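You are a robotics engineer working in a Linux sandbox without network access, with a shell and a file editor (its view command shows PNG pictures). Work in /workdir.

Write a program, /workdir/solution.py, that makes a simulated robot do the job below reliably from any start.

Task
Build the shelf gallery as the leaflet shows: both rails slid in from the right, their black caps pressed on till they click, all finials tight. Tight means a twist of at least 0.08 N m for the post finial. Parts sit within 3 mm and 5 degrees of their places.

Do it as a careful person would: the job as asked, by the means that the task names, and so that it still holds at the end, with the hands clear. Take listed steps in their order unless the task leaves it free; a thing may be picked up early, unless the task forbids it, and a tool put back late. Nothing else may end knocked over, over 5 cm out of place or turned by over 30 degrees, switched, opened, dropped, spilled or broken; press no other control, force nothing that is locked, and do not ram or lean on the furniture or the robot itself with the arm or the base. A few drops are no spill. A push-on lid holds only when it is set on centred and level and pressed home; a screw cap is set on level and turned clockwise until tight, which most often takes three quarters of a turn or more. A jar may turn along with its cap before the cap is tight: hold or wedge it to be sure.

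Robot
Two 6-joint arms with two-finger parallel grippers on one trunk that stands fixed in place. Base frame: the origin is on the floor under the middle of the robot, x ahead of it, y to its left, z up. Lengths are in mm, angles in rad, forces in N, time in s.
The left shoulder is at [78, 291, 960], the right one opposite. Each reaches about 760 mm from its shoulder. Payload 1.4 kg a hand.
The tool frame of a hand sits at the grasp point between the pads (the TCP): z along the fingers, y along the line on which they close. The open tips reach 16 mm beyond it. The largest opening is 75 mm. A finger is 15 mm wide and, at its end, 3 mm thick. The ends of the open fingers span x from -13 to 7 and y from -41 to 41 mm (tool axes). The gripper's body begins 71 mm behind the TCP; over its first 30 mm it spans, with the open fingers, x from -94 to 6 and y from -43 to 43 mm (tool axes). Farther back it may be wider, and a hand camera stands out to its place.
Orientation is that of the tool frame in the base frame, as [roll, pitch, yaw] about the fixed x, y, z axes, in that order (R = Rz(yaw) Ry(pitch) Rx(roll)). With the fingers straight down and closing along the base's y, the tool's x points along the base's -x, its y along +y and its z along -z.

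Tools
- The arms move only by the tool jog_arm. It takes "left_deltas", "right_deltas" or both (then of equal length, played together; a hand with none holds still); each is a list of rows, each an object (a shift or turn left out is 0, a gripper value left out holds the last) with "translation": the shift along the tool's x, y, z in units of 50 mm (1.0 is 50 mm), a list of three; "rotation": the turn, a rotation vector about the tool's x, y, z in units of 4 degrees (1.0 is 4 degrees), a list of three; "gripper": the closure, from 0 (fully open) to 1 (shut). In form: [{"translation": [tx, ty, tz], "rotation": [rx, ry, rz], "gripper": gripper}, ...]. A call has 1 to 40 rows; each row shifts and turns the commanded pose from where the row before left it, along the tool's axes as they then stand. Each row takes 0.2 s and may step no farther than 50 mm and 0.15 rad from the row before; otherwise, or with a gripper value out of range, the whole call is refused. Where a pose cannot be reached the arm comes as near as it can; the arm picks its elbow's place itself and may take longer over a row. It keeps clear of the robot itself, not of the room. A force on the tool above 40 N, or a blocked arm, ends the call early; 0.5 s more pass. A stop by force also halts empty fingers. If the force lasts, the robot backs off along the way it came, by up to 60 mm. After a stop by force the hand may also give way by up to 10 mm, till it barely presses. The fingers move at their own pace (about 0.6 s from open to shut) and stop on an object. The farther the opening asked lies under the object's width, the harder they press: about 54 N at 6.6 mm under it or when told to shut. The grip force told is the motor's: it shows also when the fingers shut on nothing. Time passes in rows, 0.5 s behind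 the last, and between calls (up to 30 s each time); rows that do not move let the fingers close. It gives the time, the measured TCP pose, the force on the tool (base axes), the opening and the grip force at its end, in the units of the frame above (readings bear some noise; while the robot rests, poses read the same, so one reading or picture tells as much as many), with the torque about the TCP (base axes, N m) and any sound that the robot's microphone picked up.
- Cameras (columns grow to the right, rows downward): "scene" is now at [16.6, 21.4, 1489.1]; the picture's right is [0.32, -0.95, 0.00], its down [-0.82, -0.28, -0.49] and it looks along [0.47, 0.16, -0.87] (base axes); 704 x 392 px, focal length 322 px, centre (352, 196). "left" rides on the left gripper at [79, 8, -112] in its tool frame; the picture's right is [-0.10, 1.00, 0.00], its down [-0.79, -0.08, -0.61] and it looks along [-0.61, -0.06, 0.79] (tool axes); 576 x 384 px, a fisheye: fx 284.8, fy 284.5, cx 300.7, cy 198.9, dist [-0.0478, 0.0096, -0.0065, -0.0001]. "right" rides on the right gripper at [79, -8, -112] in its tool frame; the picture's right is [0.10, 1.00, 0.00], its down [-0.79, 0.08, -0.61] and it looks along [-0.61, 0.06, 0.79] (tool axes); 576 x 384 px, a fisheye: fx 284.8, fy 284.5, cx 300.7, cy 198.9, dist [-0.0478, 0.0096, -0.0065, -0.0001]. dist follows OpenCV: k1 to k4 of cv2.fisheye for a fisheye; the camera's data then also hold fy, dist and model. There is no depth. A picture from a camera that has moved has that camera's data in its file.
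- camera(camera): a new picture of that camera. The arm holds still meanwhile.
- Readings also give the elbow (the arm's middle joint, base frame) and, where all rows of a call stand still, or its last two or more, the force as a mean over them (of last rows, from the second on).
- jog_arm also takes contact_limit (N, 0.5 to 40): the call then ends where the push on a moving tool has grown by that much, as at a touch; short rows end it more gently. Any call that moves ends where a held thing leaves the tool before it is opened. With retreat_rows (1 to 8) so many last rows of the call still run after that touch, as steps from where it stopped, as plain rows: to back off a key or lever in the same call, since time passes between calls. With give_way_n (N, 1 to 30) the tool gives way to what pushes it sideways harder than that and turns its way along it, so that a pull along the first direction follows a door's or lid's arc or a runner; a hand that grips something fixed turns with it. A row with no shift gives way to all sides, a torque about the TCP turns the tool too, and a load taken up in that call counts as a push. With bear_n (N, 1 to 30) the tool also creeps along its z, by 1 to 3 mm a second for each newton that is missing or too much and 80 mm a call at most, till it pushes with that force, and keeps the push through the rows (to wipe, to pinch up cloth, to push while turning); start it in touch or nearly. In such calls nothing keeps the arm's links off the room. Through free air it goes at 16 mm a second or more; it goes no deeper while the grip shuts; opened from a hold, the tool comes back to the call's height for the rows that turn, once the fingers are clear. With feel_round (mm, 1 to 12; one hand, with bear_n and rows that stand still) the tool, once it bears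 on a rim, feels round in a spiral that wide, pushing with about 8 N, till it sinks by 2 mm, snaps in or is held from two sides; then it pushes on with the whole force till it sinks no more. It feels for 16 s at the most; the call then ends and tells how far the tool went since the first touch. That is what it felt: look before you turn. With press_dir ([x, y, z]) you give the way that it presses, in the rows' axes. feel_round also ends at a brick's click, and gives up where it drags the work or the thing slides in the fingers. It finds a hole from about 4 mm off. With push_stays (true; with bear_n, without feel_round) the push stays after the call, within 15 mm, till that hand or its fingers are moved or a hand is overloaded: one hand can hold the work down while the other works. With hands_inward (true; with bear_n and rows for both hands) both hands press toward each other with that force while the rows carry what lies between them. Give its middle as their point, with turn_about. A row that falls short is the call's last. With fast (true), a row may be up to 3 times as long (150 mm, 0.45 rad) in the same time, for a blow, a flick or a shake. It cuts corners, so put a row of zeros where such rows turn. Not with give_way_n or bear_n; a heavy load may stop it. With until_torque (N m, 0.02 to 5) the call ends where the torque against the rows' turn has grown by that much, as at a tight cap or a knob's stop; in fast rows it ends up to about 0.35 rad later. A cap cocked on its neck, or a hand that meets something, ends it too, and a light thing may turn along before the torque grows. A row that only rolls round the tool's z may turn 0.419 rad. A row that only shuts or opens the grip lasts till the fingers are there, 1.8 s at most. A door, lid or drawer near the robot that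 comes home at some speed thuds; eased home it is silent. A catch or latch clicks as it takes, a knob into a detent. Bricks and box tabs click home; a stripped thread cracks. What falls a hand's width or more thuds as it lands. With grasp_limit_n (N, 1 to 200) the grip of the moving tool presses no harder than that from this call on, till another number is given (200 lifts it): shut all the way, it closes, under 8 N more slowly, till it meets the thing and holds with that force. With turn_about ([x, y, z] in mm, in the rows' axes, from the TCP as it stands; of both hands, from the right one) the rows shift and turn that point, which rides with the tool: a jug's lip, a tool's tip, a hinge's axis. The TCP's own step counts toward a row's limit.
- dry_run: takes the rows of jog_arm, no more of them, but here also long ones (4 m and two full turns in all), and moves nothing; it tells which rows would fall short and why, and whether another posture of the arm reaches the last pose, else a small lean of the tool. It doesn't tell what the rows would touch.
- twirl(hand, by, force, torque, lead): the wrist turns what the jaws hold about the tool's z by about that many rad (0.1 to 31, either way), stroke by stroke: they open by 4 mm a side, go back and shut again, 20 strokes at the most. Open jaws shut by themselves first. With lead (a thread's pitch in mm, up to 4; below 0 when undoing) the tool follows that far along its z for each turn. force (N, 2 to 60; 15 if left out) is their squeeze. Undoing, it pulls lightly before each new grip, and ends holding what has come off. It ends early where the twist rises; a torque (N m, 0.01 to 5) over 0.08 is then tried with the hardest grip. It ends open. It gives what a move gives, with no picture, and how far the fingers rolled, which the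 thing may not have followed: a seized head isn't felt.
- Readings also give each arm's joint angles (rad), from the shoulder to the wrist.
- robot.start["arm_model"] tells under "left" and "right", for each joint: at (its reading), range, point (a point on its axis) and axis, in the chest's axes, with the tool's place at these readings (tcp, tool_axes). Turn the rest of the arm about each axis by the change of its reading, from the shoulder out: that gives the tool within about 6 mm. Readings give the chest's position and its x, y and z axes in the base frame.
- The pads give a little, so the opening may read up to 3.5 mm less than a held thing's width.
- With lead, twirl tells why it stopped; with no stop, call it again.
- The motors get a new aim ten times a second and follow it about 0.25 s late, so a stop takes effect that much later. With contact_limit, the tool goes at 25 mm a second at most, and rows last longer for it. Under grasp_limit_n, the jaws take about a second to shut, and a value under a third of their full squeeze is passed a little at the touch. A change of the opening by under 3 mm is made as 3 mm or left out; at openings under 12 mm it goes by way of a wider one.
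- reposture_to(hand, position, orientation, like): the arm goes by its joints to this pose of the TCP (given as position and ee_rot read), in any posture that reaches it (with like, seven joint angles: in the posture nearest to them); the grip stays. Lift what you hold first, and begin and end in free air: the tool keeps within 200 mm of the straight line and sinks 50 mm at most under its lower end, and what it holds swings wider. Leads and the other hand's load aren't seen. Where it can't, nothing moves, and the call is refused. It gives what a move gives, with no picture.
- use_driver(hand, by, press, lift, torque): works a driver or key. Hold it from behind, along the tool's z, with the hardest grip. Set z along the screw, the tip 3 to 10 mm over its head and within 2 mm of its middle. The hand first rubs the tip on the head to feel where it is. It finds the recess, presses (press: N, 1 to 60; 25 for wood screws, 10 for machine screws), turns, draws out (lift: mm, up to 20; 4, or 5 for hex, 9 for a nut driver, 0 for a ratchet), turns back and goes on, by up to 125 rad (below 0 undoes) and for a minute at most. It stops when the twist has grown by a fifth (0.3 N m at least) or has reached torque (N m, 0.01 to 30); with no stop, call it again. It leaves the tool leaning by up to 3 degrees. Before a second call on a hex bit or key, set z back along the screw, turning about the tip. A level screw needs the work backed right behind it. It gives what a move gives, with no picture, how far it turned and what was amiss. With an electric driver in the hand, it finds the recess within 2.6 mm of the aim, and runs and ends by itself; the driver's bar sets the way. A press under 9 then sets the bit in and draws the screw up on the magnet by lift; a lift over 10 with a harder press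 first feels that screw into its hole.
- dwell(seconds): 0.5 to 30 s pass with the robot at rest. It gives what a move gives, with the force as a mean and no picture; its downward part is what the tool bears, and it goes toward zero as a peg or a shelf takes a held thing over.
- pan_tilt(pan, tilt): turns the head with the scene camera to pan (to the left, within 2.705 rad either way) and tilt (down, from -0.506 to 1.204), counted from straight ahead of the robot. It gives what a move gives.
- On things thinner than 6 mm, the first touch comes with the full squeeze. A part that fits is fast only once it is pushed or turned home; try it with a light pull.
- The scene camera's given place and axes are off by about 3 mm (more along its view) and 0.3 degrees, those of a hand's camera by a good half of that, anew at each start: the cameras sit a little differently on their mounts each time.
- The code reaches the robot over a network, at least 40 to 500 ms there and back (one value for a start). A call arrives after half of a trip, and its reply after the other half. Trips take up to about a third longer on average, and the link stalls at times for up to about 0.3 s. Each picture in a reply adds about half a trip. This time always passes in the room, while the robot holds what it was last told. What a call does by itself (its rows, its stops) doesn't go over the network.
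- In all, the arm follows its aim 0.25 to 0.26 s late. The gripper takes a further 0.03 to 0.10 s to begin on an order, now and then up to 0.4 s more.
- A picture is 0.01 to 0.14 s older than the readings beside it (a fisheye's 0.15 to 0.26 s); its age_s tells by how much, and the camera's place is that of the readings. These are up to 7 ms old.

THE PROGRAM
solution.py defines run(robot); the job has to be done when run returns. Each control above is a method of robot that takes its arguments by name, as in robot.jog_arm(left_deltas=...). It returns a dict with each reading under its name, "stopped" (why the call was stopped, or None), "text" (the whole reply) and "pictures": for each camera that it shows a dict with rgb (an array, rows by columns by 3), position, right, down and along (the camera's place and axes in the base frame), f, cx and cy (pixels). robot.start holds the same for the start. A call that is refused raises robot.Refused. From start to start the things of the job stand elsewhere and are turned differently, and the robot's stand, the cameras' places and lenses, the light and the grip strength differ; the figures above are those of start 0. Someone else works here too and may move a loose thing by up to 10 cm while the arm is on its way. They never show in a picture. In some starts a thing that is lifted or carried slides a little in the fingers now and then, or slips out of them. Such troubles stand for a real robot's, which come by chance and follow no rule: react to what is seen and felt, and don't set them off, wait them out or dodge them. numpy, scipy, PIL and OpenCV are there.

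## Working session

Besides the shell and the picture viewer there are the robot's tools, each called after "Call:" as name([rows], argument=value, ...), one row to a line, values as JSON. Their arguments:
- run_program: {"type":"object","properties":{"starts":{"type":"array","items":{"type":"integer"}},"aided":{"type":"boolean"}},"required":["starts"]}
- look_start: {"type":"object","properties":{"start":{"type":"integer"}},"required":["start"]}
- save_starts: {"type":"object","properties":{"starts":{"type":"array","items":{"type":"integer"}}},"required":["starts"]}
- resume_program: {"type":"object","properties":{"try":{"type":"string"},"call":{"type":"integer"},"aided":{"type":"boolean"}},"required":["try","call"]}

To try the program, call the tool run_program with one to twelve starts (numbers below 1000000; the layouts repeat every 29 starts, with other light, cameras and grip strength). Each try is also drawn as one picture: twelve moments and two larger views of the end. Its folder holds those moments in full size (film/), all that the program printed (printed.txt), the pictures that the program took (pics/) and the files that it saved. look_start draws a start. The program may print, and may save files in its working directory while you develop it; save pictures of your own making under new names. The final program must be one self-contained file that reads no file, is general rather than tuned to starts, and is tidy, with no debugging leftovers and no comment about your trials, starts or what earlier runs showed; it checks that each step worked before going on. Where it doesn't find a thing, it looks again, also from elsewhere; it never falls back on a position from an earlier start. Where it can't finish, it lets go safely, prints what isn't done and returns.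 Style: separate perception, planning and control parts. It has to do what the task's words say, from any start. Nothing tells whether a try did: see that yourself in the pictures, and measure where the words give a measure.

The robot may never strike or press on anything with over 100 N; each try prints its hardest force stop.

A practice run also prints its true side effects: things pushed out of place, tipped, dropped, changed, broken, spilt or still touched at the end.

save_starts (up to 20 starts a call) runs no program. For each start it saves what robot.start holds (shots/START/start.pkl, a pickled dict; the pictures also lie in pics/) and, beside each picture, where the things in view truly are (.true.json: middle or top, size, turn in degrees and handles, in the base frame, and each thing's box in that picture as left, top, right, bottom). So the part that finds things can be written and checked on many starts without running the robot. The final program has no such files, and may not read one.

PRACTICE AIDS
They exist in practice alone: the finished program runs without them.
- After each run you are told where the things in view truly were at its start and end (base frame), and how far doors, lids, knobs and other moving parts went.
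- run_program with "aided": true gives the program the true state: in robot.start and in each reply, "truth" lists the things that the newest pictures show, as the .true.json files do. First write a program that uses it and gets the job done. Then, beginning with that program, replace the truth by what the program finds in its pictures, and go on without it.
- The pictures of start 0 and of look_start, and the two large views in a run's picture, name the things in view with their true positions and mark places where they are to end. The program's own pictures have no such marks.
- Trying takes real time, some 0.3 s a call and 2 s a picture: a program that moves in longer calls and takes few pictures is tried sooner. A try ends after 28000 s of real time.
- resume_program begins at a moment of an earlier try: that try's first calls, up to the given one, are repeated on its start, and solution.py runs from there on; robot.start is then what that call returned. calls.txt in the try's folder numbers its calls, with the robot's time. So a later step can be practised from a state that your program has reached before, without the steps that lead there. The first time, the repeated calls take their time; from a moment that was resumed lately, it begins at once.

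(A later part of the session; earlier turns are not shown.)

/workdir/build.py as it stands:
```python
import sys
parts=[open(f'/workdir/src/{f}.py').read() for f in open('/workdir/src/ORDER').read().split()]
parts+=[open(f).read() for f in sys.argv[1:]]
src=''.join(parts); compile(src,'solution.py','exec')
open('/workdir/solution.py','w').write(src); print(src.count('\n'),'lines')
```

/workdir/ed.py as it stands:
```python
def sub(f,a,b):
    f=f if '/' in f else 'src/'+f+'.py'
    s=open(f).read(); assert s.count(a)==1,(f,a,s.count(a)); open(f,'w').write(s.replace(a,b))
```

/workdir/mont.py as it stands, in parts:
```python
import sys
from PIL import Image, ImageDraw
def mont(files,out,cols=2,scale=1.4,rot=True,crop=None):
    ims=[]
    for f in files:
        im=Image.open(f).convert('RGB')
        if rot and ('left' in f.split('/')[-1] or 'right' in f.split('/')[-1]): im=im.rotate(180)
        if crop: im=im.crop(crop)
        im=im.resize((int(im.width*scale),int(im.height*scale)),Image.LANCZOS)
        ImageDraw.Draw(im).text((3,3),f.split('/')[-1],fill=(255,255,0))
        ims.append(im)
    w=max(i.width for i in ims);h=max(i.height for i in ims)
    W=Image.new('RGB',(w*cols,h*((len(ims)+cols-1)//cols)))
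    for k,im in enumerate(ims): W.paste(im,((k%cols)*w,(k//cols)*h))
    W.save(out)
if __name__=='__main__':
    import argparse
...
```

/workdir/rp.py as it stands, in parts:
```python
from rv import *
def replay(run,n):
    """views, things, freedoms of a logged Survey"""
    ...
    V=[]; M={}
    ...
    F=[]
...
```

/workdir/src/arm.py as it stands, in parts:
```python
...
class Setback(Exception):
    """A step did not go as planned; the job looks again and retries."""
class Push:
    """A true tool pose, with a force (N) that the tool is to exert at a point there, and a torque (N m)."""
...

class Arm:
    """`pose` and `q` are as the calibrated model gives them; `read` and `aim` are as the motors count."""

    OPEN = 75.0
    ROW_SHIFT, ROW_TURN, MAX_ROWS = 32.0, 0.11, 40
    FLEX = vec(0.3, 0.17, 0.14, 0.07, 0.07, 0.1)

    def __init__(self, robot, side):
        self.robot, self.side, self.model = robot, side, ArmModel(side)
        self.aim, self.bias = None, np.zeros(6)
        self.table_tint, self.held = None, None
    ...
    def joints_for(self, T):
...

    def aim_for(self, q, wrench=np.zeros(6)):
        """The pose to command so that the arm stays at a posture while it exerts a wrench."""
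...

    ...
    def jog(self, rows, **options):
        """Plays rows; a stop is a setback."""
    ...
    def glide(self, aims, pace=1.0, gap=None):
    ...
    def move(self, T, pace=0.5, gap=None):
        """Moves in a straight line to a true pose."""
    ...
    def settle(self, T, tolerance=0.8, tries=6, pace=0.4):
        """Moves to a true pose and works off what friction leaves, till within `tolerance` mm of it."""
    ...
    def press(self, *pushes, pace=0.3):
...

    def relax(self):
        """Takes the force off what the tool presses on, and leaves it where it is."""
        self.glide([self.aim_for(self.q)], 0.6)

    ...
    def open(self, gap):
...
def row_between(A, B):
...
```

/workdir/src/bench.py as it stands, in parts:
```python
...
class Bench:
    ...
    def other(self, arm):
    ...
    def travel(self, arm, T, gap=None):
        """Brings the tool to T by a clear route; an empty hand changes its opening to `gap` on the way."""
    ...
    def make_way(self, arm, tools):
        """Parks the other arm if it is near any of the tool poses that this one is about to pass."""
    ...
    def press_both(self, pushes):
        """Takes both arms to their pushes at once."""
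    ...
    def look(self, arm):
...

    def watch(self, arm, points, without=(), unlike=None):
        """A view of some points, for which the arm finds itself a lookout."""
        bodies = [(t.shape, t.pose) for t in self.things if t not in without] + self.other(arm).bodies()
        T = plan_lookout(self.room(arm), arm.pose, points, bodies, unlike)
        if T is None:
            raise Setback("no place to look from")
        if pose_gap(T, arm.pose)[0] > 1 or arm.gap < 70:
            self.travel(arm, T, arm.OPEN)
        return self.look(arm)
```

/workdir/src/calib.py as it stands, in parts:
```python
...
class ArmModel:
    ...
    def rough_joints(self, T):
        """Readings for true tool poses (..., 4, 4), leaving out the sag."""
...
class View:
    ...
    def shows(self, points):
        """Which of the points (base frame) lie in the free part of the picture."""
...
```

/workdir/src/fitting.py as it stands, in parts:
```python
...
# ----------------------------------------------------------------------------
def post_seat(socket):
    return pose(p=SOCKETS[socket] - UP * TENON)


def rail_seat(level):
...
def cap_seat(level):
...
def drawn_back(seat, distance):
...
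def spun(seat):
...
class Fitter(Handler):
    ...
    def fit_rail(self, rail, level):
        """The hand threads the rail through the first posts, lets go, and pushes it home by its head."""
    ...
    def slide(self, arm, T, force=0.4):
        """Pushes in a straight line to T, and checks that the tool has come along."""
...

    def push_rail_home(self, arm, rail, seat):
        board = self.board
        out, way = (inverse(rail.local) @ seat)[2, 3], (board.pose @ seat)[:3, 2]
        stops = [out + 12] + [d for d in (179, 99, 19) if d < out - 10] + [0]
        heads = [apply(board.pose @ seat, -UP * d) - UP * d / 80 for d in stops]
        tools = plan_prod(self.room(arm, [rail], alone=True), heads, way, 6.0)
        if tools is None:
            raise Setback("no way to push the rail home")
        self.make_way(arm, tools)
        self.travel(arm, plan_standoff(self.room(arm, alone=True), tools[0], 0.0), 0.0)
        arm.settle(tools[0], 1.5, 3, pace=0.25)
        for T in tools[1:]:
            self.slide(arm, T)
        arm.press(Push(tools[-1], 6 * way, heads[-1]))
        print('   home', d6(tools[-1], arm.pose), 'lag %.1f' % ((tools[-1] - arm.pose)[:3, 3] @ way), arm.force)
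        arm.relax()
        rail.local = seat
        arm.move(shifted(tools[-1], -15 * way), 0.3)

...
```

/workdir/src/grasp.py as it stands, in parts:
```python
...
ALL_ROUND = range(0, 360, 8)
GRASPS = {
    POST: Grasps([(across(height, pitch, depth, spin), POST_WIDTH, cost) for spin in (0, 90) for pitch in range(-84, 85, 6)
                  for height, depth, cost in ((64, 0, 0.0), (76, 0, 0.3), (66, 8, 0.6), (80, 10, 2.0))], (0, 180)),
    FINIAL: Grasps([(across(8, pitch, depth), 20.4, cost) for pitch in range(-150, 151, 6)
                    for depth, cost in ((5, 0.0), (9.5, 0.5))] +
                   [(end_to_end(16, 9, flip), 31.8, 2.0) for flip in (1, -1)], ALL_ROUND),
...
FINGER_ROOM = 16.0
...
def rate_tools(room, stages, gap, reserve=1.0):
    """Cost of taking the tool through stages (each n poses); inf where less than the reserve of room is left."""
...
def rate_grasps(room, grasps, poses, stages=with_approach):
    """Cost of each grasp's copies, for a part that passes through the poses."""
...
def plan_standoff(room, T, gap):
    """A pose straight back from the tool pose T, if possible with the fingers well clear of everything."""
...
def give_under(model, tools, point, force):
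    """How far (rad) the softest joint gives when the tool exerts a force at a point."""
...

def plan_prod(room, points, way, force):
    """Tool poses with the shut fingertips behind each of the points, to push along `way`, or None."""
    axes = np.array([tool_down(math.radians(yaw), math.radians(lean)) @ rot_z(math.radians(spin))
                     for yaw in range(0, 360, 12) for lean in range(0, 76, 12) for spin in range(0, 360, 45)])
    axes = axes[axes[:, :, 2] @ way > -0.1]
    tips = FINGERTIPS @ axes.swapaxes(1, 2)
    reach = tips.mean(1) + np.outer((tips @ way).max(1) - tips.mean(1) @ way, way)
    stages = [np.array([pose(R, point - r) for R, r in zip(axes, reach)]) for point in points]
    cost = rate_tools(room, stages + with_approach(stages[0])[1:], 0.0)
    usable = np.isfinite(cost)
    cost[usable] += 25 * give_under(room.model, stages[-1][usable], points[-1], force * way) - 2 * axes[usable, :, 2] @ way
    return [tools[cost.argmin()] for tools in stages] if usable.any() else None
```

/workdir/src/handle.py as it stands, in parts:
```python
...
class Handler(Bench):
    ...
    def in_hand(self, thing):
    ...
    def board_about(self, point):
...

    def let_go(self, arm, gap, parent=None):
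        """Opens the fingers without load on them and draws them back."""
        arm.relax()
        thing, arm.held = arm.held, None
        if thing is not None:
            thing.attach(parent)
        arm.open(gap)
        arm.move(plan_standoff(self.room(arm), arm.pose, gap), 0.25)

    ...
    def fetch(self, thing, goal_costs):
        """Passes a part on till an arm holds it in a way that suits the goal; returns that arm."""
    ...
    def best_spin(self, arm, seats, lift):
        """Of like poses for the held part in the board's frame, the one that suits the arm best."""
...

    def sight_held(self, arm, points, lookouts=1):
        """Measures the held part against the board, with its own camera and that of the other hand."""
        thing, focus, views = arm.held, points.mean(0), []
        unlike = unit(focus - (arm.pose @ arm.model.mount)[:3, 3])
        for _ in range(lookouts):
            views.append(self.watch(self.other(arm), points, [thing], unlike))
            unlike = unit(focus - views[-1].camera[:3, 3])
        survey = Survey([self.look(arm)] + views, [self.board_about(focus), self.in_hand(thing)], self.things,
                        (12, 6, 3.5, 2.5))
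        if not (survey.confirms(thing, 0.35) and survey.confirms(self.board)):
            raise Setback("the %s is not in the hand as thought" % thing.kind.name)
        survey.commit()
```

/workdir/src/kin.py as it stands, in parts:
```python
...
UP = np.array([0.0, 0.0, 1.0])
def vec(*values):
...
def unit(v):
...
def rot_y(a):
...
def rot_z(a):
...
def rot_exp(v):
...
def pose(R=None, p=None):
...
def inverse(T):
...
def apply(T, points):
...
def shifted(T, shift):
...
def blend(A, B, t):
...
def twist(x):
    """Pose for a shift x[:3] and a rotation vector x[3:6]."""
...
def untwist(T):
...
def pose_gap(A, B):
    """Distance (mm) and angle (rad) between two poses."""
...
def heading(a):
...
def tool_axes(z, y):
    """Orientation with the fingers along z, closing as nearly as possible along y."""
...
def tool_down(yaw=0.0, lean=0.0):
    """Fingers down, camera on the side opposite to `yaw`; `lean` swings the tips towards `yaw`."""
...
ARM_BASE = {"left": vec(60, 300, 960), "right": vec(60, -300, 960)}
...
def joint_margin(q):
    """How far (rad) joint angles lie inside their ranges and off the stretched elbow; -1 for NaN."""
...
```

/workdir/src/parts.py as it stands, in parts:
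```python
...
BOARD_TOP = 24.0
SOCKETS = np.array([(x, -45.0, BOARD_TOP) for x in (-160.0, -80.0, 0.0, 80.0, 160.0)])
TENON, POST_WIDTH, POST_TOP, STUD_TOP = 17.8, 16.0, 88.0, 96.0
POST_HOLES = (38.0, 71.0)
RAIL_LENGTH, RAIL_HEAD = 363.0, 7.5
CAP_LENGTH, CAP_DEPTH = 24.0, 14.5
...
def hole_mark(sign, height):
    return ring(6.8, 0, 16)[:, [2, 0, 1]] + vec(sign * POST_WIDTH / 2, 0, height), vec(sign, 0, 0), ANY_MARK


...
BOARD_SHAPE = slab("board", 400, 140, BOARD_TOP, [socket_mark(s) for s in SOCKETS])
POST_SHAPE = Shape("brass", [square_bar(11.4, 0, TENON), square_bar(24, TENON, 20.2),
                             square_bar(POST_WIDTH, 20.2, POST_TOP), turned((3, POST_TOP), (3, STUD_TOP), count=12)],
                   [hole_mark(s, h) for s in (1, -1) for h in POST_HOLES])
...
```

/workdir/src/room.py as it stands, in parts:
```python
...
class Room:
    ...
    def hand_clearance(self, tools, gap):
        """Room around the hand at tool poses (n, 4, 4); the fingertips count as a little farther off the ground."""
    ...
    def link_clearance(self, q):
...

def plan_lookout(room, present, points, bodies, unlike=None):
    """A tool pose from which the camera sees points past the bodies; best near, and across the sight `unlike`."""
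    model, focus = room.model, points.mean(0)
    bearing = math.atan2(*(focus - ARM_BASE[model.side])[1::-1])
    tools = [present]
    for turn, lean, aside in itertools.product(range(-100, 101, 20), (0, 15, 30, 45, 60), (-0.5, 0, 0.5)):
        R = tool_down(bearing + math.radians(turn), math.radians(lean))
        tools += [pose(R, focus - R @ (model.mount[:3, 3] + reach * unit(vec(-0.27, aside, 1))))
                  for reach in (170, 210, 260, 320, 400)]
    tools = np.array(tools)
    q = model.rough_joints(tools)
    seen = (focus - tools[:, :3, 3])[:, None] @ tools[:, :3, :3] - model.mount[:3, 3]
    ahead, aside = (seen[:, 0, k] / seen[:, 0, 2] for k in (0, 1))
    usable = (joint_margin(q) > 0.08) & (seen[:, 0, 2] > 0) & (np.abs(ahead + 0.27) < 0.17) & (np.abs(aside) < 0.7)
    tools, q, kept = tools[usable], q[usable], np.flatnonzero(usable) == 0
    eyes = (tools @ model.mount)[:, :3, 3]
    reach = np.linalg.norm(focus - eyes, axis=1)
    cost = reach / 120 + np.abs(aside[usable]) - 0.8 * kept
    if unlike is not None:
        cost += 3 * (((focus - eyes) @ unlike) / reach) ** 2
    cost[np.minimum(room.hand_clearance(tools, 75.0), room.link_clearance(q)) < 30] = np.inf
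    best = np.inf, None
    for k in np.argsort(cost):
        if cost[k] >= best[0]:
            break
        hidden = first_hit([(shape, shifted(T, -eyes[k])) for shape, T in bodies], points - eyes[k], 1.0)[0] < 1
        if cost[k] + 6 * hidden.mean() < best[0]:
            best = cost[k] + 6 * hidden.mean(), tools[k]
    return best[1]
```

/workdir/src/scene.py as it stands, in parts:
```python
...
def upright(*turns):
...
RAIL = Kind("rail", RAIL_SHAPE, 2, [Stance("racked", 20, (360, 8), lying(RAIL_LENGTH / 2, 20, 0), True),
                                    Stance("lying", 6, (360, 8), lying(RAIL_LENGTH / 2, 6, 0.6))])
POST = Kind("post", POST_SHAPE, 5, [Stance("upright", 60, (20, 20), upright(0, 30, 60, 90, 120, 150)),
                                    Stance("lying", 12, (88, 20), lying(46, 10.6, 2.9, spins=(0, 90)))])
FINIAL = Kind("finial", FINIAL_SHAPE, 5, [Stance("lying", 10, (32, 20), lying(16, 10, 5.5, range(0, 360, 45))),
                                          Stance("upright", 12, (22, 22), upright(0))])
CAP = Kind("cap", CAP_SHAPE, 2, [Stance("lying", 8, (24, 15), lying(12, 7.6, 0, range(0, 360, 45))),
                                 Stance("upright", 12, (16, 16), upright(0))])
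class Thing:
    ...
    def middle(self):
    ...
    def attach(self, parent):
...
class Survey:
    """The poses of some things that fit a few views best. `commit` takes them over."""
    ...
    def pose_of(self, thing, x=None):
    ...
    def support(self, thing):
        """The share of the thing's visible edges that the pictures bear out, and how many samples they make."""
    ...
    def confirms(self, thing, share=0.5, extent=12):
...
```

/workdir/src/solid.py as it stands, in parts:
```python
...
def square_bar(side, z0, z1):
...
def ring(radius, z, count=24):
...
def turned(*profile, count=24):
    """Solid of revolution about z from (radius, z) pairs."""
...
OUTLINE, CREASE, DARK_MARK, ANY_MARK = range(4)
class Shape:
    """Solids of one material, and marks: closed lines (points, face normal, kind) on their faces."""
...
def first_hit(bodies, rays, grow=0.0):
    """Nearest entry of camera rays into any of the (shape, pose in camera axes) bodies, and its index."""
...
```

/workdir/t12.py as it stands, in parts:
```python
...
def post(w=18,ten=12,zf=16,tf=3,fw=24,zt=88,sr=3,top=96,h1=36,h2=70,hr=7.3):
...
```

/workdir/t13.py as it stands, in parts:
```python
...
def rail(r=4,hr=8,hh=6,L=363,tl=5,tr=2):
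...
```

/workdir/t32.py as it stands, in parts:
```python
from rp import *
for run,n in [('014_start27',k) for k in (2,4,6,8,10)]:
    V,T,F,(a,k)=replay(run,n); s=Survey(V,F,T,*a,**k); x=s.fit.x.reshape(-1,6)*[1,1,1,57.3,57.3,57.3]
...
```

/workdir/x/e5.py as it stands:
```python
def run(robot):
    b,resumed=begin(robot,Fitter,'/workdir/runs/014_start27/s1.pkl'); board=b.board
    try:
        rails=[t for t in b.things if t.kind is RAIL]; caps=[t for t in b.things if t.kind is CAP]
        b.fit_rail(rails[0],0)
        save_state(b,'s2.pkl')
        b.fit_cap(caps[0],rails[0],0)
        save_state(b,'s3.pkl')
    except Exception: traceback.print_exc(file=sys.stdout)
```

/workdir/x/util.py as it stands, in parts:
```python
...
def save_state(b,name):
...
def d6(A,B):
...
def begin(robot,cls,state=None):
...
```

```bash
cd /workdir && python - <<'E'
from ed import sub
s=open('src/fitting.py').read()
i=s.index('    def push_rail_home'); s=s[:i]
s+='''    def poise(self, arm, rail, stops, force):
        """Brings the shut fingertips behind a rail's head; returns pushes of 1 N on it, drawn back by the stops."""
        seat = self.board.pose @ rail_seat(self.level_of(rail))
        way, heads = seat[:3, 2], [apply(seat, -UP * d) - UP * d / 80 for d in [stops[0] + 12] + stops]
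        room = self.room(arm, [rail], alone=True)
        tools = plan_prod(room, heads, way, force)
        if tools is None:
            raise Setback("no way to push on the rail's head")
        self.make_way(arm, tools)
        self.travel(arm, plan_standoff(self.room(arm, alone=True), tools[0], 0.0), 0.0)
        arm.settle(tools[0], 1.5, 3, pace=0.25)
        return [Push(T, way, head) for T, head in zip(tools[1:], heads[1:])]

    def level_of(self, rail):
        return int(rail.local[2, 3] > BOARD_TOP - TENON + np.mean(POST_HOLES))

    def withdraw(self, arm, push):
        arm.relax()
        arm.move(shifted(arm.pose, -12 * push.wrench[:3]), 0.3)
        arm.move(plan_standoff(self.room(arm), arm.pose, arm.gap), 0.3)

    def push_rail_home(self, arm, rail, seat):
        out = (inverse(rail.local) @ seat)[2, 3]
        pushes = self.poise(arm, rail, [out] + [d for d in (179, 99, 19) if d < out - 10] + [0], 6.0)
        for push in pushes[1:]:
            self.slide(arm, push.tool)
        arm.press(pushes[-1].times(4))
        print('   home', d6(pushes[-1].tool, arm.pose), 'lag %.1f' % ((pushes[-1].tool - arm.pose)[:3, 3] @ pushes[-1].wrench[:3]), arm.force)
        rail.local = seat
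        self.withdraw(arm, pushes[-1])

    def fit_cap(self, cap, rail, level):
        """One hand slips the cap over the rail's tip and presses, while the other backs the rail's head."""
        board = self.board
        way = (board.pose @ rail_seat(level))[:3, 2]
        stages = [board.pose @ drawn_back(cap_seat(level), -d) for d in (0, CAP_DEPTH + 20)]
        arm = self.fetch(cap, lambda room: rate_pressing(room, GRASPS[CAP], stages, -CAP_FORCES[2] * way))
        seat = self.best_spin(arm, spun(cap_seat(level)), (CAP_DEPTH + 20) * way)

        def tool(distance, aside=np.zeros(3)):
            return board.pose @ seat @ pose(p=UP * distance + aside) @ inverse(cap.local)

        self.travel(arm, tool(CAP_DEPTH + 20))
        arm.settle(tool(CAP_DEPTH + 8), 1.5, 2, pace=0.25)
        self.sight_held(arm, apply(board.pose @ seat, [UP * (CAP_DEPTH + d) for d in (-8, 1, 7)]), 2)
        backer = self.other(arm)
        backing, = self.poise(backer, rail, [0], CAP_FORCES[2])
        backer.press(backing.times(4))
        for aside in np.vstack([np.zeros(3), ring(2.2, 0, 6)]):
            arm.settle(tool(CAP_DEPTH + 3.5, aside), 0.7, 5)
            arm.press(Push(tool(3, aside), -0.5 * way), pace=0.15)
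            print('   slipped on', d6(tool(0), arm.pose), 'out %.1f' % ((arm.pose - tool(0))[:3, 3] @ way), arm.force)
            if (arm.pose - tool(0))[:3, 3] @ way < CAP_DEPTH - 5:
                break
        else:
            raise Setback("the cap does not go over the rail's tip")
        pressing = Push(tool(0, aside), -way, apply(board.pose @ seat, UP * CAP_DEPTH))
        for force in CAP_FORCES:
            reply = self.press_both({backer: backing.times(force + 3), arm: pressing.times(force)})
            print('   pressed', force, reply.get('heard'), [k for k in reply if 'hear' in k or 'sound' in k])
            if 'snap' in reply['text']:
                break
        for share in (0.6, 0.3, 0):
            self.press_both({backer: backing.times(share * force + 3), arm: pressing.times(share * force)})
        self.let_go(arm, 30.0, board)
        cap.local = seat
        self.withdraw(backer, backing)
'''
s=s.replace('''def post_seat(''','''CAP_FORCES = (6, 11, 14, 17, 20, 23, 26)


def post_seat(''')
open('src/fitting.py','w').write(s)
sub('arm','''

class Arm:''','''
    def times(self, factor):
        return Push(self.tool, factor * self.wrench[:3], torque=factor * self.wrench[3:])


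class Arm:''')
sub('grasp','''def plan_prod(''','''def rate_pressing(room, grasps, poses, force):
    """Like `rate_grasps`, for a part that is to be pressed on with a force at the first of the poses."""
    cost = rate_grasps(room, grasps, poses)
    for grasp in np.flatnonzero(np.isfinite(cost.min(1))):
        tool = poses[0] @ grasps.tools[grasp, cost[grasp].argmin()]
        cost[grasp] += 8 * give_under(room.model, tool[None], poses[0][:3, 3], force)[0]
    return cost


def plan_prod(''')
E
cat > x/e7.py <<'E'

def run(robot):
    b,resumed=begin(robot,Fitter,'/workdir/runs/016_start27/s2.pkl'); board=b.board
    try:
        rails=[t for t in b.things if t.kind is RAIL]; caps=[t for t in b.things if t.kind is CAP]
        b.fit_cap(caps[0],rails[0],0)
        b.fit_rail(rails[1],1)
        b.fit_cap(caps[1],rails[1],1)
        save_state(b,'s4.pkl')
        f=min([t for t in b.things if t.kind is FINIAL],key=lambda t:t.middle[1])
        seat=pose(p=SOCKETS[4]+UP*(POST_TOP-TENON))
        arm=b.fetch(f,lambda room: rate_grasps(room,GRASPS[FINIAL],[board.pose@shifted(seat,UP*5)]))
        seat=b.best_spin(arm,spun(shifted(seat,UP*5)),30*UP)@pose(p=-5*UP)
        tool=lambda h,a=0: board.pose@seat@pose(rot_z(a),UP*h)@inverse(f.local)
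        b.travel(arm,tool(35)); arm.settle(tool(15),1.5,2,pace=.25)
        b.sight_held(arm,apply(board.pose@seat,[UP*h for h in (2,7,16,22)]),2)
        arm.settle(tool(11),0.7,5)
        print('tool',arm.pose[:3,:3])
        pickle.dump(seat,open('seat.pkl','wb')); save_state(b,'s5.pkl')
        for h,F in ((7,0.5),(4,1),(2,2),(2,4)):
            arm.press(Push(tool(h),-F*UP,apply(board.pose@seat,UP*8)),pace=.15); print(h,F,d6(board.pose@seat,f.pose),arm.force)
    except Exception: traceback.print_exc(file=sys.stdout)
E
python build.py x/util.py x/e7.py && python -c "import solution"
```

```text
2101 lines
```

Call:
resume_program(try="runs/016_start27", call=180)

```text
start 27: the program ran to its end; ended at 644 s after 82 calls; force stops 0; side effects: gal rail1 is still touched; picture: runs/019_start27/film.png
truly, at the start (base frame, mm): oak shelf board middle [470.0, 150.0, 742.0], turned -90.0 degrees; gallery post middle [254.0, 548.0, 778.0], turned -153.0 degrees; gallery post middle [354.0, 579.0, 778.0], turned -107.0 degrees; gallery post middle [541.0, 419.0, 778.0], turned 9.0 degrees; gallery post middle [335.0, 222.0, 778.0], turned 175.0 degrees; gallery post middle [426.0, 397.0, 778.0], turned -100.0 degrees; gallery rail middle [266.0, 11.0, 750.0], turned 175.0 degrees; gallery rail middle [316.0, 7.0, 750.0], turned 175.0 degrees; post finial middle [504.0, -99.0, 740.0], turned -90.0 degrees; post finial middle [529.0, -228.0, 740.0], turned 109.0 degrees; post finial middle [451.0, -314.0, 740.0], turned 143.0 degrees; post finial middle [539.0, -156.0, 740.0], turned -172.0 degrees; post finial middle [583.0, -298.0, 740.0], turned -3.0 degrees; rail end cap middle [290.0, 476.0, 746.0], turned 142.0 degrees; rail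 end cap middle [330.0, 445.0, 746.0], turned 142.0 degrees; end cap rest middle [311.0, 460.0, 735.0], turned -128.0 degrees
truly, at the end (base frame, mm): oak shelf board middle [470.0, 131.0, 742.0], turned -87.0 degrees; gallery post middle [429.0, 49.0, 785.0], turned 93.0 degrees; gallery post middle [421.0, 209.0, 785.0], turned -88.0 degrees; gallery post middle [433.0, -31.0, 785.0], turned 93.0 degrees; gallery post middle [425.0, 129.0, 785.0], turned -87.0 degrees; gallery rail middle [425.0, 135.0, 775.0], turned -177.0 degrees; gallery rail middle [420.0, -213.0, 814.0], turned -178.0 degrees; post finial middle [504.0, -99.0, 740.0], turned -90.0 degrees; post finial middle [529.0, -228.0, 740.0], turned 109.0 degrees; post finial middle [451.0, -314.0, 740.0], turned 143.0 degrees; post finial middle [539.0, -156.0, 740.0], turned -172.0 degrees; post finial middle [583.0, -298.0, 740.0], turned -3.0 degrees; rail end cap middle [331.0, 443.0, 746.0], turned -39.0 degrees; rail rest middle [290.0, 6.0, 740.0], turned -95.0 degrees; leaflet middle [788.0, 134.0, 863.0], turned -90.0 degrees
  [182] #1 take cap 0.69/29 [ 0.3  0.8  0.7  0.  -0.  -0.8] cams
   grip [ 0.8 -0.2  0.1  0.1  0.3 -0.2] gap 19.6
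   grip [ 2.4  0.4 -1.   0.   0.6  0.2] gap 14.4
  [200] #2 sight_held board 0.85/210 [ 1.8 -0.2  3.3 -0.2 -0.3 -0.4] cap 0.72/33 [ 1.8 -0.3 -2.6  0.3 -0.8  0.1] cams 3.3 3.3
   slipped on [-12.2  -1.9  -4.7   0.3  -1.1  -0.6] out 13.1 [-1.4  4.3  2.5]
   slipped on [-15.7   1.5  -4.7   0.8  -1.7  -0.8] out 16.2 [-1.2  4.6  1.5]
   slipped on [-15.    3.4  -6.1   0.8  -1.2  -0.9] out 16.2 [0.1 3.2 0.9]
   slipped on [-14.8   3.5  -7.    0.6  -1.5  -1.1] out 16.5 [-1.   4.5  1. ]
   slipped on [-2.9 -0.1 -1.4 -0.4 -0.   0. ] out 3.3 [ 1.1  0.6 -0.7]
   pressed 6 None []
   pressed 11 None []
   pressed 14 None []
   pressed 17 None []
   pressed 20 None []
   pressed 23 None []
   pressed 26 None []
  [249] #3 take rail 0.63/122 [-2.2  0.2  0.2 -0.1 -0.  -0.2] cams
   grip [ 0.7 -0.3  0.8  0.  -0.1  0.4] gap 7.2
  [262] #4 sight_held board 0.35/122 [ 5.5 -1.5 -0.  -0.3  0.   0.4] rail 0.73/211 [ 0.7  0.2 -0.9 -0.1 -1.4  0.4] cams 4.2 1.0
Traceback (most recent call last):
  File "solution.py", line 2086, in run
    b.fit_rail(rails[1],1)
    ~~~~~~~~~~^^^^^^^^^^^^
  File "solution.py", line 1923, in fit_rail
    self.sight_held(arm, apply(board.pose @ seat, [UP * (RAIL_HEAD - d) for d in (-1, 14, 40)]), 2)
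    ~~~~~~~~~~~~~~~^^^^^^^^^^^^^^^^^^^^^^^^^^^^^^^^^^^^^^^^^^^^^^^^^^^^^^^^^^^^^^^^^^^^^^^^^^^^^^^^
  File "solution.py", line 1852, in sight_held
    raise Setback("the %s is not in the hand as thought" % thing.kind.name)
<run_path>.Setback: the rail is not in the hand as thought
```

```bash
cd /workdir && ls runs/019_start27/film; sed -n '196,246p' runs/019_start27/calls.txt | awk '{printf "%s:%s ", $1,$2}'; python mont.py runs/019_start27/my_002* runs/019_start27/my_004* -o v/a.png -c 1 -s 1
```

```text
00_454s.png
01_478s.png
02_478s.png
03_505s.png
04_533s.png
05_533s.png
06_562s.png
07_562s.png
08_598s.png
09_633s.png
10_633s.png
11_644s.png
196:485.3 197:493.6 198:494.0 199:494.8 200:495.4 201:505.2 202:510.8 203:513.6 204:514.9 205:516.9 206:518.3 207:519.6 208:521.0 209:523.4 210:525.2 211:526.5 212:527.9 213:529.3 214:530.6 215:533.0 216:534.7 217:536.1 218:538.4 219:540.2 220:541.6 221:543.0 222:544.3 223:545.7 224:548.1 225:549.8 226:551.2 227:552.5 228:553.9 229:555.3 230:557.7 231:559.6 232:561.6 233:563.4 234:565.1 235:566.9 236:568.6 237:570.4 238:572.7 239:574.9 240:577.0 241:578.4 242:579.7 243:582.9 244:584.2 245:586.0 246:588.4 
```

View /workdir/v/a.png

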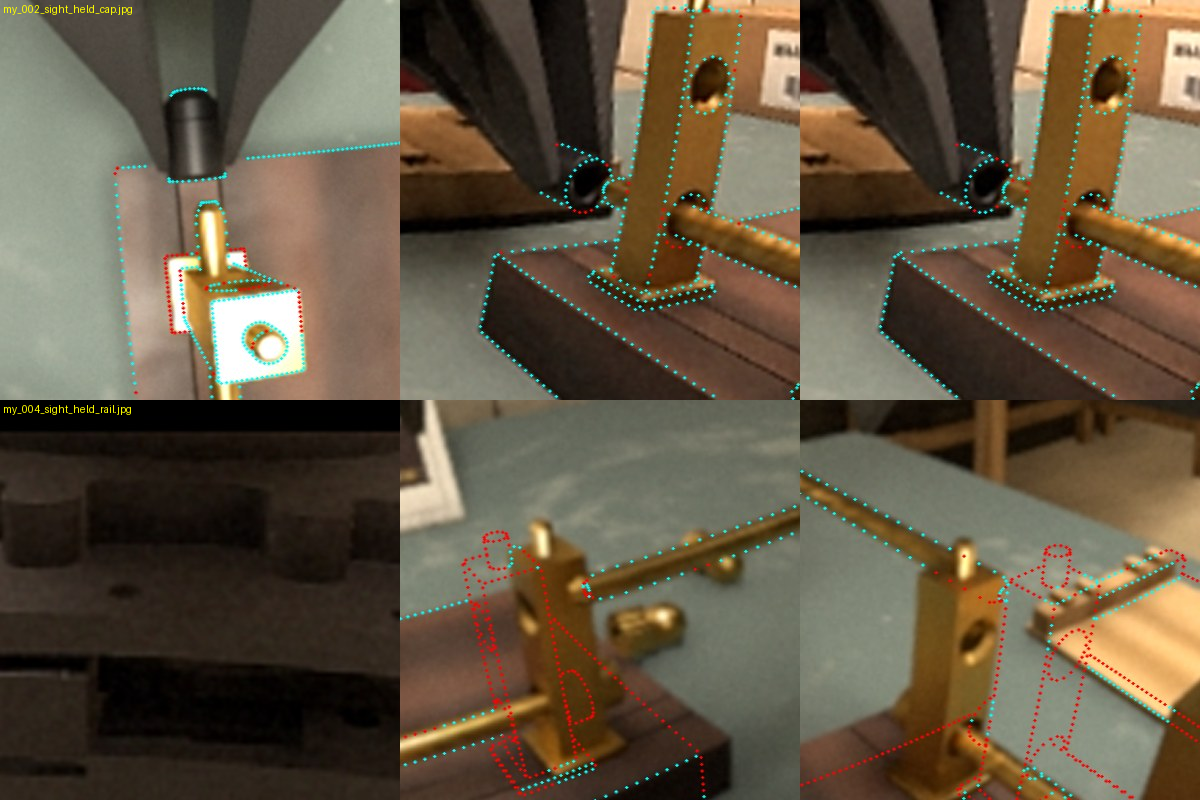

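```bash
cd /workdir && cat > t33.py <<'E'
from rp import *
R=[replay(r,n) for r,n in [('014_start27',k) for k in (2,4,8,10)]+[('016_start27',2),('019_start27',2),('015_start27',2)]]
def build(p):
    def hm(sign,h): return ring(p['hr'],0,16)[:,[2,0,1]]+vec(sign*p['w']/2,0,h),vec(sign,0,0),ANY_MARK
    return Shape('brass',[square_bar(p['tw'],0,p['ten']),square_bar(p['fw'],p['ten'],p['ft']),square_bar(p['w'],p['ft'],p['top']),turned((p['sr'],p['top']),(p['sr'],p['st']),count=12)],[hm(s,h) for s in (1,-1) for h in (p['h0'],p['h1'])])
def score(p):
    sh=build(p); tot=ext=0
    for V,T,F,(a,k) in R:
        for t in T:
            if t.kind is POST:
                t.shape=sh
                if t.parent is not None: t.local[2,3]=24-p['ten']
        s=Survey(V,F,T,(6,3,2.5),2.5)
        for t in s.moving:
            if t.kind is POST: sup,e=s.support(t); tot+=sup*e; ext+=e
    return tot/ext
p=dict(ten=17.,tw=11.4,fw=24.,ft=20.,w=16.,top=88.,sr=3.,st=96.,hr=6.8,h0=38.,h1=71.)
for k,d in dict(ten=.8,ft=.8,fw=1,w=.5,top=1,st=1,sr=.5,hr=.5,h0=.8,h1=.8,tw=.5).items():
    v=[score({**p,k:p[k]+j*d}) for j in (-2,-1,0,1,2)]; j=int(np.argmax(v)); print(k,p[k],d,np.round(v,4).tolist(),flush=True); p[k]+=(j-2)*d
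print(p)
E
time python t33.py
```

```text
ten 17.0 0.8 [0.6514, 0.6831, 0.6872, 0.6772, 0.6711]
ft 20.0 0.8 [0.6667, 0.6708, 0.6872, 0.6916, 0.6794]
fw 24.0 1 [0.6834, 0.6919, 0.6916, 0.6736, 0.6418]
w 16.0 0.5 [0.6236, 0.6746, 0.6919, 0.6581, 0.5912]
top 88.0 1 [0.6869, 0.6971, 0.6919, 0.6722, 0.6534]
st 96.0 1 [0.7001, 0.7012, 0.6971, 0.6893, 0.6773]
sr 3.0 0.5 [0.7018, 0.7067, 0.7012, 0.6866, 0.6727]
hr 6.8 0.5 [0.705, 0.7096, 0.7067, 0.6989, 0.6861]
h0 38.0 0.8 [0.6993, 0.7025, 0.7096, 0.7133, 0.7122]
h1 71.0 0.8 [0.7034, 0.7113, 0.7133, 0.7104, 0.7019]
tw 11.4 0.5 [0.7136, 0.7123, 0.7133, 0.7146, 0.7164]
{'ten': 17.0, 'tw': 12.4, 'fw': 23.0, 'ft': 20.8, 'w': 16.0, 'top': 87.0, 'sr': 2.5, 'st': 95.0, 'hr': 6.3, 'h0': 38.8, 'h1': 71.0}
real	0m40.247s
user	0m40.261s
sys	0m0.148s
```

```bash
cd /workdir
python - <<'E'
from ed import sub
sub('parts','17.8, 16.0, 88.0, 96.0','17.0, 16.0, 87.2, 95.2')
sub('parts','(38.0, 71.0)','(38.4, 71.2)')
sub('parts','ring(6.8, 0, 16)','ring(6.4, 0, 16)')
sub('parts','square_bar(24, TENON, 20.2)','square_bar(23.5, TENON, 20.5)')
sub('parts','square_bar(POST_WIDTH, 20.2, POST_TOP), turned((3, POST_TOP), (3, STUD_TOP), count=12)','square_bar(POST_WIDTH, 20.5, POST_TOP), turned((2.6, POST_TOP), (2.6, STUD_TOP), count=12)')
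s=open('src/room.py').read(); i=s.index('def plan_lookout')
s=s[:i]+'''def insight(eyes, focus):
    """What views from the eyes (..., 3) tell of a point's place, as information matrices."""
    sight = focus - eyes
    square = (sight ** 2).sum(-1)[..., None, None]
    return (np.eye(3) - sight[..., :, None] * sight[..., None, :] / square) * 180 ** 2 / np.maximum(square, 150 ** 2)


def doubt(information, axis):
    """The error (about mm) that is left of a point's place, mainly across an axis."""
    weights = np.eye(3) - 0.8 * np.outer(axis, axis)
    return np.sqrt(np.einsum("ij,...ji", weights, np.linalg.inv(information + 0.03 * np.eye(3))) / 2)


def share_seen(eye, points, bodies):
    return (first_hit([(shape, shifted(T, -eye)) for shape, T in bodies], points - eye, 0.5)[0] >= 1).mean()


def plan_lookout(room, present, points, bodies, known=np.eye(3), axis=np.zeros(3)):
    """The tool pose from which the camera, looking past the bodies, adds most to what is `known` of some points.

    Returns it, or None, and what will be known then."""
    model, focus = room.model, points.mean(0)
    bearing = math.atan2(*(focus - ARM_BASE[model.side])[1::-1])
    tools = [present]
    for turn, lean, aside in itertools.product(range(-120, 121, 15), (-15, 0, 15, 30, 45, 60), (-0.55, 0, 0.55)):
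        R = tool_down(bearing + math.radians(turn), math.radians(lean))
        tools += [pose(R, focus - R @ (model.mount[:3, 3] + reach * unit(vec(ahead, aside, 1))))
                  for reach in (170, 210, 260, 320, 400) for ahead in (-0.16, -0.38)]
    tools = np.array(tools)
    q = model.rough_joints(tools)
    seen = (focus - tools[:, :3, 3])[:, None] @ tools[:, :3, :3] - model.mount[:3, 3]
    ahead, aside = (seen[:, 0, k] / seen[:, 0, 2] for k in (0, 1))
    usable = (joint_margin(q) > 0.08) & (seen[:, 0, 2] > 0) & (np.abs(ahead + 0.27) < 0.17) & (np.abs(aside) < 0.7)
    tools, q = tools[usable], q[usable]
    eyes = (tools @ model.mount)[:, :3, 3]
    gains = insight(eyes, focus)
    extra = 1 + 0.1 * np.abs(aside[usable]) + 0.15 * (np.flatnonzero(usable) > 0)
    cost = doubt(known + gains, axis) * extra
    cost[np.minimum(room.hand_clearance(tools, 75.0), room.link_clearance(q)) < 28] = np.inf
    best = np.inf, None, known
    for k in np.argsort(cost):
        if cost[k] >= best[0]:
            break
        then = known + gains[k] * share_seen(eyes[k], points, bodies) ** 3
        if doubt(then, axis) * extra[k] < best[0]:
            best = doubt(then, axis) * extra[k], tools[k], then
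    return best[1:]
'''
open('src/room.py','w').write(s)
s=open('src/bench.py').read(); i=s.index('    def watch(')
s=s[:i]+'''    def watch(self, arm, points, without=(), known=np.zeros((3, 3)), axis=np.zeros(3), enough=1.0):
        """Views of some points, for which the arm finds itself lookouts till their place is known well enough."""
        bodies = [(t.shape, t.pose) for t in self.things if t not in without] + self.other(arm).bodies()
        views = []
        while len(views) < 2 and doubt(known, axis) > enough:
            T, then = plan_lookout(self.room(arm), arm.pose, points, bodies, known, axis)
            if T is None or (views and doubt(then, axis) > 0.8 * doubt(known, axis)):
                break
            if pose_gap(T, arm.pose)[0] > 1 or arm.gap < 70:
                self.travel(arm, T, arm.OPEN)
            views.append(self.look(arm))
            known = then
        return views
'''
open('src/bench.py','w').write(s)
s=open('src/handle.py').read(); i=s.index('    def sight_held(')
s=s[:i]+'''    def gauge(self, arm, points, axis=None, enough=1.0):
        """The board's pose as this arm finds it near some points. A part that it holds is measured too,
        with the help of the other hand's camera, for going in along `axis`."""
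        held, focus, views = arm.held, points.mean(0), []
        freedoms = [self.board_about(focus)]
        if held is not None:
            eye = (arm.pose @ arm.model.mount)[:3, 3]
            bodies = [(t.shape, t.pose) for t in self.things] + arm.bodies()[:2]
            own = self.look(arm)
            known = insight(eye, focus) * max(share_seen(eye, points, bodies), 0.3) * own.shows(points).mean()
            views = self.watch(self.other(arm), points, [held], known, axis, enough)
            freedoms.append(self.in_hand(held))
        survey = Survey([self.look(arm)] + views, freedoms, self.things, (12, 6, 3.5, 2.5))
        if not survey.confirms(self.board, 0.55):
            raise Setback("the board is not where it was")
        if held is not None:
            if not survey.confirms(held, 0.35):
                raise Setback("the %s is not in the hand as thought" % held.kind.name)
            held.pose = survey.pose_of(held)
        frame = survey.pose_of(self.board)
        self.board.pose = self.board.pose @ twist(0.4 * untwist(inverse(self.board.pose) @ frame) * vec(1, 1, 0, 0, 0, 1))
        return frame
'''
s=s.replace('''    def let_go(self, arm, gap, parent=None):
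        """Opens the fingers without load on them and draws them back."""
        arm.relax()
        thing, arm.held = arm.held, None
        if thing is not None:
            thing.attach(parent)
''','''    def let_go(self, arm, gap, on_board=None):
        """Opens the fingers without load on them and draws them back; `on_board` is where that leaves the part."""
        arm.relax()
        thing, arm.held = arm.held, None
        if on_board is not None:
            thing.parent, thing.local = self.board, on_board
        elif thing is not None:
            thing.attach(None)
''')
open('src/handle.py','w').write(s)
sub('arm','''    def relax(self):''','''    def feel(self, push, radius):
        """Keeps up a light push while the tool circles across its direction in a spiral, and back to the middle."""
        across = tool_axes(push.wrench[:3], vec(1, 2, 3))
        turns = np.linspace(0, 3, 31)
        offsets = [across @ heading(2 * math.pi * t) * radius * min(0.3 + t / 2.5, 1) for t in turns] + [np.zeros(3)]
        aims = [self.aim] + [self.aim_for(self.joints_for(shifted(push.tool, o)), push.wrench) for o in offsets]
        self.jog([row_between(A, B) for A, B in zip(aims, aims[1:])] + [{}])

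    def relax(self):''')
E
cat > src/fitting.py <<'E'


# ----------------------------------------------------------------------------
# Control: fitting each kind of part
# ----------------------------------------------------------------------------
CAP_FORCES = (6, 11, 14, 17, 20, 23)


def post_seat(socket):
    return pose(p=SOCKETS[socket] - UP * TENON)


def rail_seat(level):
    return pose(rot_y(-math.pi / 2), SOCKETS[-1] + vec(POST_WIDTH / 2 + RAIL_HEAD, 0, POST_HOLES[level] - TENON))


def cap_seat(level):
    return along(rail_seat(level), RAIL_LENGTH - CAP_DEPTH)


def finial_seat(socket):
    return along(post_seat(socket), POST_TOP)


def along(T, distance):
    return T @ pose(p=UP * distance)


def spun(seat):
    return [seat @ pose(rot_z(a)) for a in np.radians(ALL_ROUND)]


class Fitter(Handler):
    """Seats are poses in the board's frame; a `frame` is the board's pose as one arm finds it."""

    def fit_post(self, post, socket):
        """The tenon's corner goes in first, is drawn into the socket's corner, and the post is then set upright."""
        frame = self.board.pose
        arm = self.fetch(post, lambda room: rate_grasps(room, GRASPS[POST], [frame @ post_seat(socket)]))
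        seat = self.best_spin(arm, [post_seat(socket) @ pose(rot_z(a)) for a in (0, math.pi)], 40 * UP)

        def tool(corner, tilt, inset, height):
            R = rot_exp(np.cross(UP, unit(corner)) * math.radians(tilt))
            return frame @ seat @ pose(R, corner * (6.1 - inset) + UP * (TENON + height) - R @ corner * 5.7) @ inverse(post.local)

        corners = vec((1, 1, 0), (1, -1, 0), (-1, 1, 0), (-1, -1, 0))
        stages = [np.array([tool(c, 8, 3.5, height) for c in corners]) for height in (0, 25)]
        corner = corners[rate_tools(self.room(arm, alone=True), stages, arm.gap, 0.0).argmin()]
        self.travel(arm, tool(corner, 8, 3.5, 25))
        arm.settle(tool(corner, 8, 3.5, 9), 1.5, 2, pace=0.25)
        frame = self.gauge(arm, apply(frame @ seat, [UP * (TENON + h) for h in (2, 14, 35)]), UP, 1.4)
        arm.settle(tool(corner, 8, 3.5, 3), 1.0, 4)
        inward = (frame @ seat)[:3, :3] @ unit(corner)
        foot = apply(frame @ seat, UP * TENON)
        arm.press(Push(tool(corner, 8, 3.5, -1), -3 * UP, foot), Push(tool(corner, 8, 0, -3), 3 * inward - 3 * UP, foot),
                  Push(tool(corner, 0, 0.4, -8), inward - 3 * UP, foot), Push(tool(corner, 0, 0.4, -TENON), -10 * UP, foot))
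        print('   post', d6(frame @ seat, post.pose))
        if (inverse(frame @ seat) @ post.pose)[2, 3] > 9:
            raise Setback("the post did not go into its socket")
        self.let_go(arm, POST_WIDTH + FINGER_ROOM, seat)

    def fit_rail(self, rail, level):
        """The hand threads the rail through the first posts, lets go, and pushes it home by its head."""
        frame, before_post = self.board.pose, RAIL_LENGTH - RAIL_HEAD
        stages = [along(rail_seat(level), -d) for d in (before_post + 10, 205)]
        arm = self.fetch(rail, lambda room: rate_grasps(room, GRASPS[RAIL], [frame @ T for T in stages]))
        seat = along(self.best_spin(arm, spun(stages[0]), -160 * frame[:3, 0]), before_post + 10)

        def tool(out):
            return frame @ along(seat, -out) @ inverse(rail.local)

        self.travel(arm, tool(before_post + 30))
        arm.settle(tool(before_post + 14), 1.5, 2, pace=0.25)
        frame = self.gauge(arm, apply(frame @ seat, [UP * (RAIL_HEAD - d) for d in (2, 14, 40)]), frame[:3, 0])
        outs = np.arange(110.0, 215.0, 3.0)
        tools = np.array([tool(out) for out in outs])
        free = (self.room(arm, alone=True).hand_clearance(tools, 26.0) > 8) & (joint_margin(arm.model.rough_joints(tools)) > 0.03)
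        last = outs[free.argmax()] if free.any() else outs[-1]
        self.make_way(arm, [tool(out) for out in np.linspace(before_post, last, 6)])
        arm.settle(tool(before_post + 4), 1.0, 4)
        for out in [before_post - d for d in (16, 96, 176) if before_post - d > last] + [last]:
            self.slide(arm, tool(out))
        out = (inverse(rail.pose) @ frame @ seat)[2, 3]
        self.let_go(arm, 26.0, along(seat, -out))
        pushes = self.poise(arm, rail, level, [out] + [d for d in (179, 99, 19) if d < out - 10] + [0], 6.0)
        for push in pushes[1:]:
            self.slide(arm, push.tool)
        arm.press(pushes[-1].times(4))
        print('   home', d6(pushes[-1].tool, arm.pose), 'lag %.1f' % ((pushes[-1].tool - arm.pose)[:3, 3] @ pushes[-1].wrench[:3]), arm.force)
        rail.local = seat
        self.withdraw(arm, pushes[-1])

    def slide(self, arm, T):
        """Pushes a rail in a straight line till the tool is at T; where it sticks, feels round for the way on."""
        way = unit(T[:3, 3] - arm.pose[:3, 3])
        steps = np.linspace(0, 1, int(pose_gap(arm.pose, T)[0] / 25) + 2)[1:]
        arm.glide([arm.aim_for(arm.joints_for(blend(arm.pose, T, t)), Push(T, 0.4 * way).wrench) for t in steps], 0.25)
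        print('   slide', d6(T, arm.pose), 'lag %.1f' % ((T - arm.pose)[:3, 3] @ way), arm.force)
        if (T - arm.pose)[:3, 3] @ way > 9:
            arm.feel(Push(shifted(T, -8 * way), way), 6.0)
            arm.press(Push(T, way))
        if (T - arm.pose)[:3, 3] @ way > 9:
            raise Setback("the rail does not slide")

    def poise(self, arm, rail, level, outs, force):
        """Brings the shut fingertips behind a rail's head. Returns pushes of 1 N on it, with the rail so far out."""
        seat = self.board.pose @ rail_seat(level)
        heads = [apply(seat, -UP * out) - UP * out / 80 for out in [outs[0] + 12] + outs]
        tools = plan_prod(self.room(arm, [rail], alone=True), heads, seat[:3, 2], force)
        if tools is None:
            raise Setback("no way to push on the rail's head")
        self.make_way(arm, tools)
        self.travel(arm, plan_standoff(self.room(arm, alone=True), tools[0], 0.0), 0.0)
        believed = self.board.pose
        local = self.gauge(arm, np.array(heads[1:2])) @ inverse(believed)
        arm.settle(local @ tools[0], 1.0, 4, pace=0.25)
        return [Push(local @ T, seat[:3, 2], apply(local, head)) for T, head in zip(tools[1:], heads[1:])]

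    def withdraw(self, arm, push):
        arm.relax()
        arm.move(shifted(arm.pose, -12 * push.wrench[:3]), 0.3)
        arm.move(plan_standoff(self.room(arm), arm.pose, arm.gap), 0.3)

    def fit_cap(self, cap, rail, level):
        """One hand slips the cap over the rail's tip and presses, while the other backs the rail's head."""
        frame = self.board.pose
        way = -frame[:3, 0]
        stages = [frame @ along(cap_seat(level), d) for d in (0, CAP_DEPTH + 20)]
        arm = self.fetch(cap, lambda room: rate_pressing(room, GRASPS[CAP], stages, -CAP_FORCES[2] * way))
        seat = self.best_spin(arm, spun(cap_seat(level)), (CAP_DEPTH + 20) * way)

        def tool(out):
            return frame @ along(seat, out) @ inverse(cap.local)

        def short_by():
            return (arm.pose - tool(0))[:3, 3] @ way

        self.travel(arm, tool(CAP_DEPTH + 20))
        arm.settle(tool(CAP_DEPTH + 9), 1.5, 2, pace=0.25)
        frame = self.gauge(arm, apply(frame @ seat, [UP * (CAP_DEPTH + d) + side for d in (1, 8) for side in ring(3, 0, 3)]), way)
        backer = self.other(arm)
        backing, = self.poise(backer, rail, level, [0], CAP_FORCES[2])
        backer.press(backing.times(3))
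        print('   backing', d6(backing.tool, backer.pose), backing.tool[:3, 2], backer.force)
        arm.settle(tool(CAP_DEPTH + 3), 0.6, 6)
        arm.press(Push(tool(6), -0.3 * way), pace=0.1)
        print('   slipped on', d6(tool(0), arm.pose), 'out %.1f' % short_by(), arm.force)
        if short_by() > CAP_DEPTH - 5:
            arm.feel(Push(tool(CAP_DEPTH - 3), -way), 5.0)
            arm.press(Push(tool(3), -way))
            print('   felt on', d6(tool(0), arm.pose), 'out %.1f' % short_by(), arm.force)
        if short_by() > CAP_DEPTH - 5:
            raise Setback("the cap does not go over the rail's tip")
        pressing = Push(tool(0), -way, apply(frame @ seat, UP * CAP_DEPTH))
        for force in CAP_FORCES:
            reply = self.press_both({backer: backing.times(force + 3), arm: pressing.times(force)})
            print('   pressed', force, reply.get('heard'), '%.1f' % short_by(), d6(backing.tool, backer.pose))
            if 'snap' in reply['text'] or pose_gap(backer.pose, backing.tool)[0] > 10:
                break
        for share in (0.6, 0.3, 0):
            self.press_both({backer: backing.times(share * force + 3), arm: pressing.times(share * force)})
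        self.let_go(arm, 30.0, seat)
        self.withdraw(backer, backing)
E
python - <<'E'
s=open('/workdir/x/e7.py').read()
s=s.replace("b,resumed=begin(robot,Fitter,'/workdir/runs/016_start27/s2.pkl'); board=b.board","""b,resumed=begin(robot,Fitter,'/workdir/runs/014_start27/s1.pkl'); board=b.board
    board.pose=pose(rot_z(math.atan2(board.pose[1,0],board.pose[0,0])),board.pose[:3,3]*vec(1,1,0)+730*UP)
    for t in b.things:
        if t.kind is POST: t.local[2,3]=24-TENON""")
s=s.replace("        b.fit_cap(caps[0],rails[0],0)","        b.fit_rail(rails[0],0)\n        b.fit_cap(caps[0],rails[0],0)")
s=s.replace("b.sight_held(arm,apply(board.pose@seat,[UP*h for h in (2,7,16,22)]),2)","frame=b.gauge(arm,apply(board.pose@seat,[UP*h+s for h in (7,14) for s in ring(5,0,3)]),UP); board.pose=frame")
open('/workdir/x/e7.py','w').write(s)
E
python build.py x/util.py x/e7.py && python -c "import solution"
```

```text
2151 lines
```

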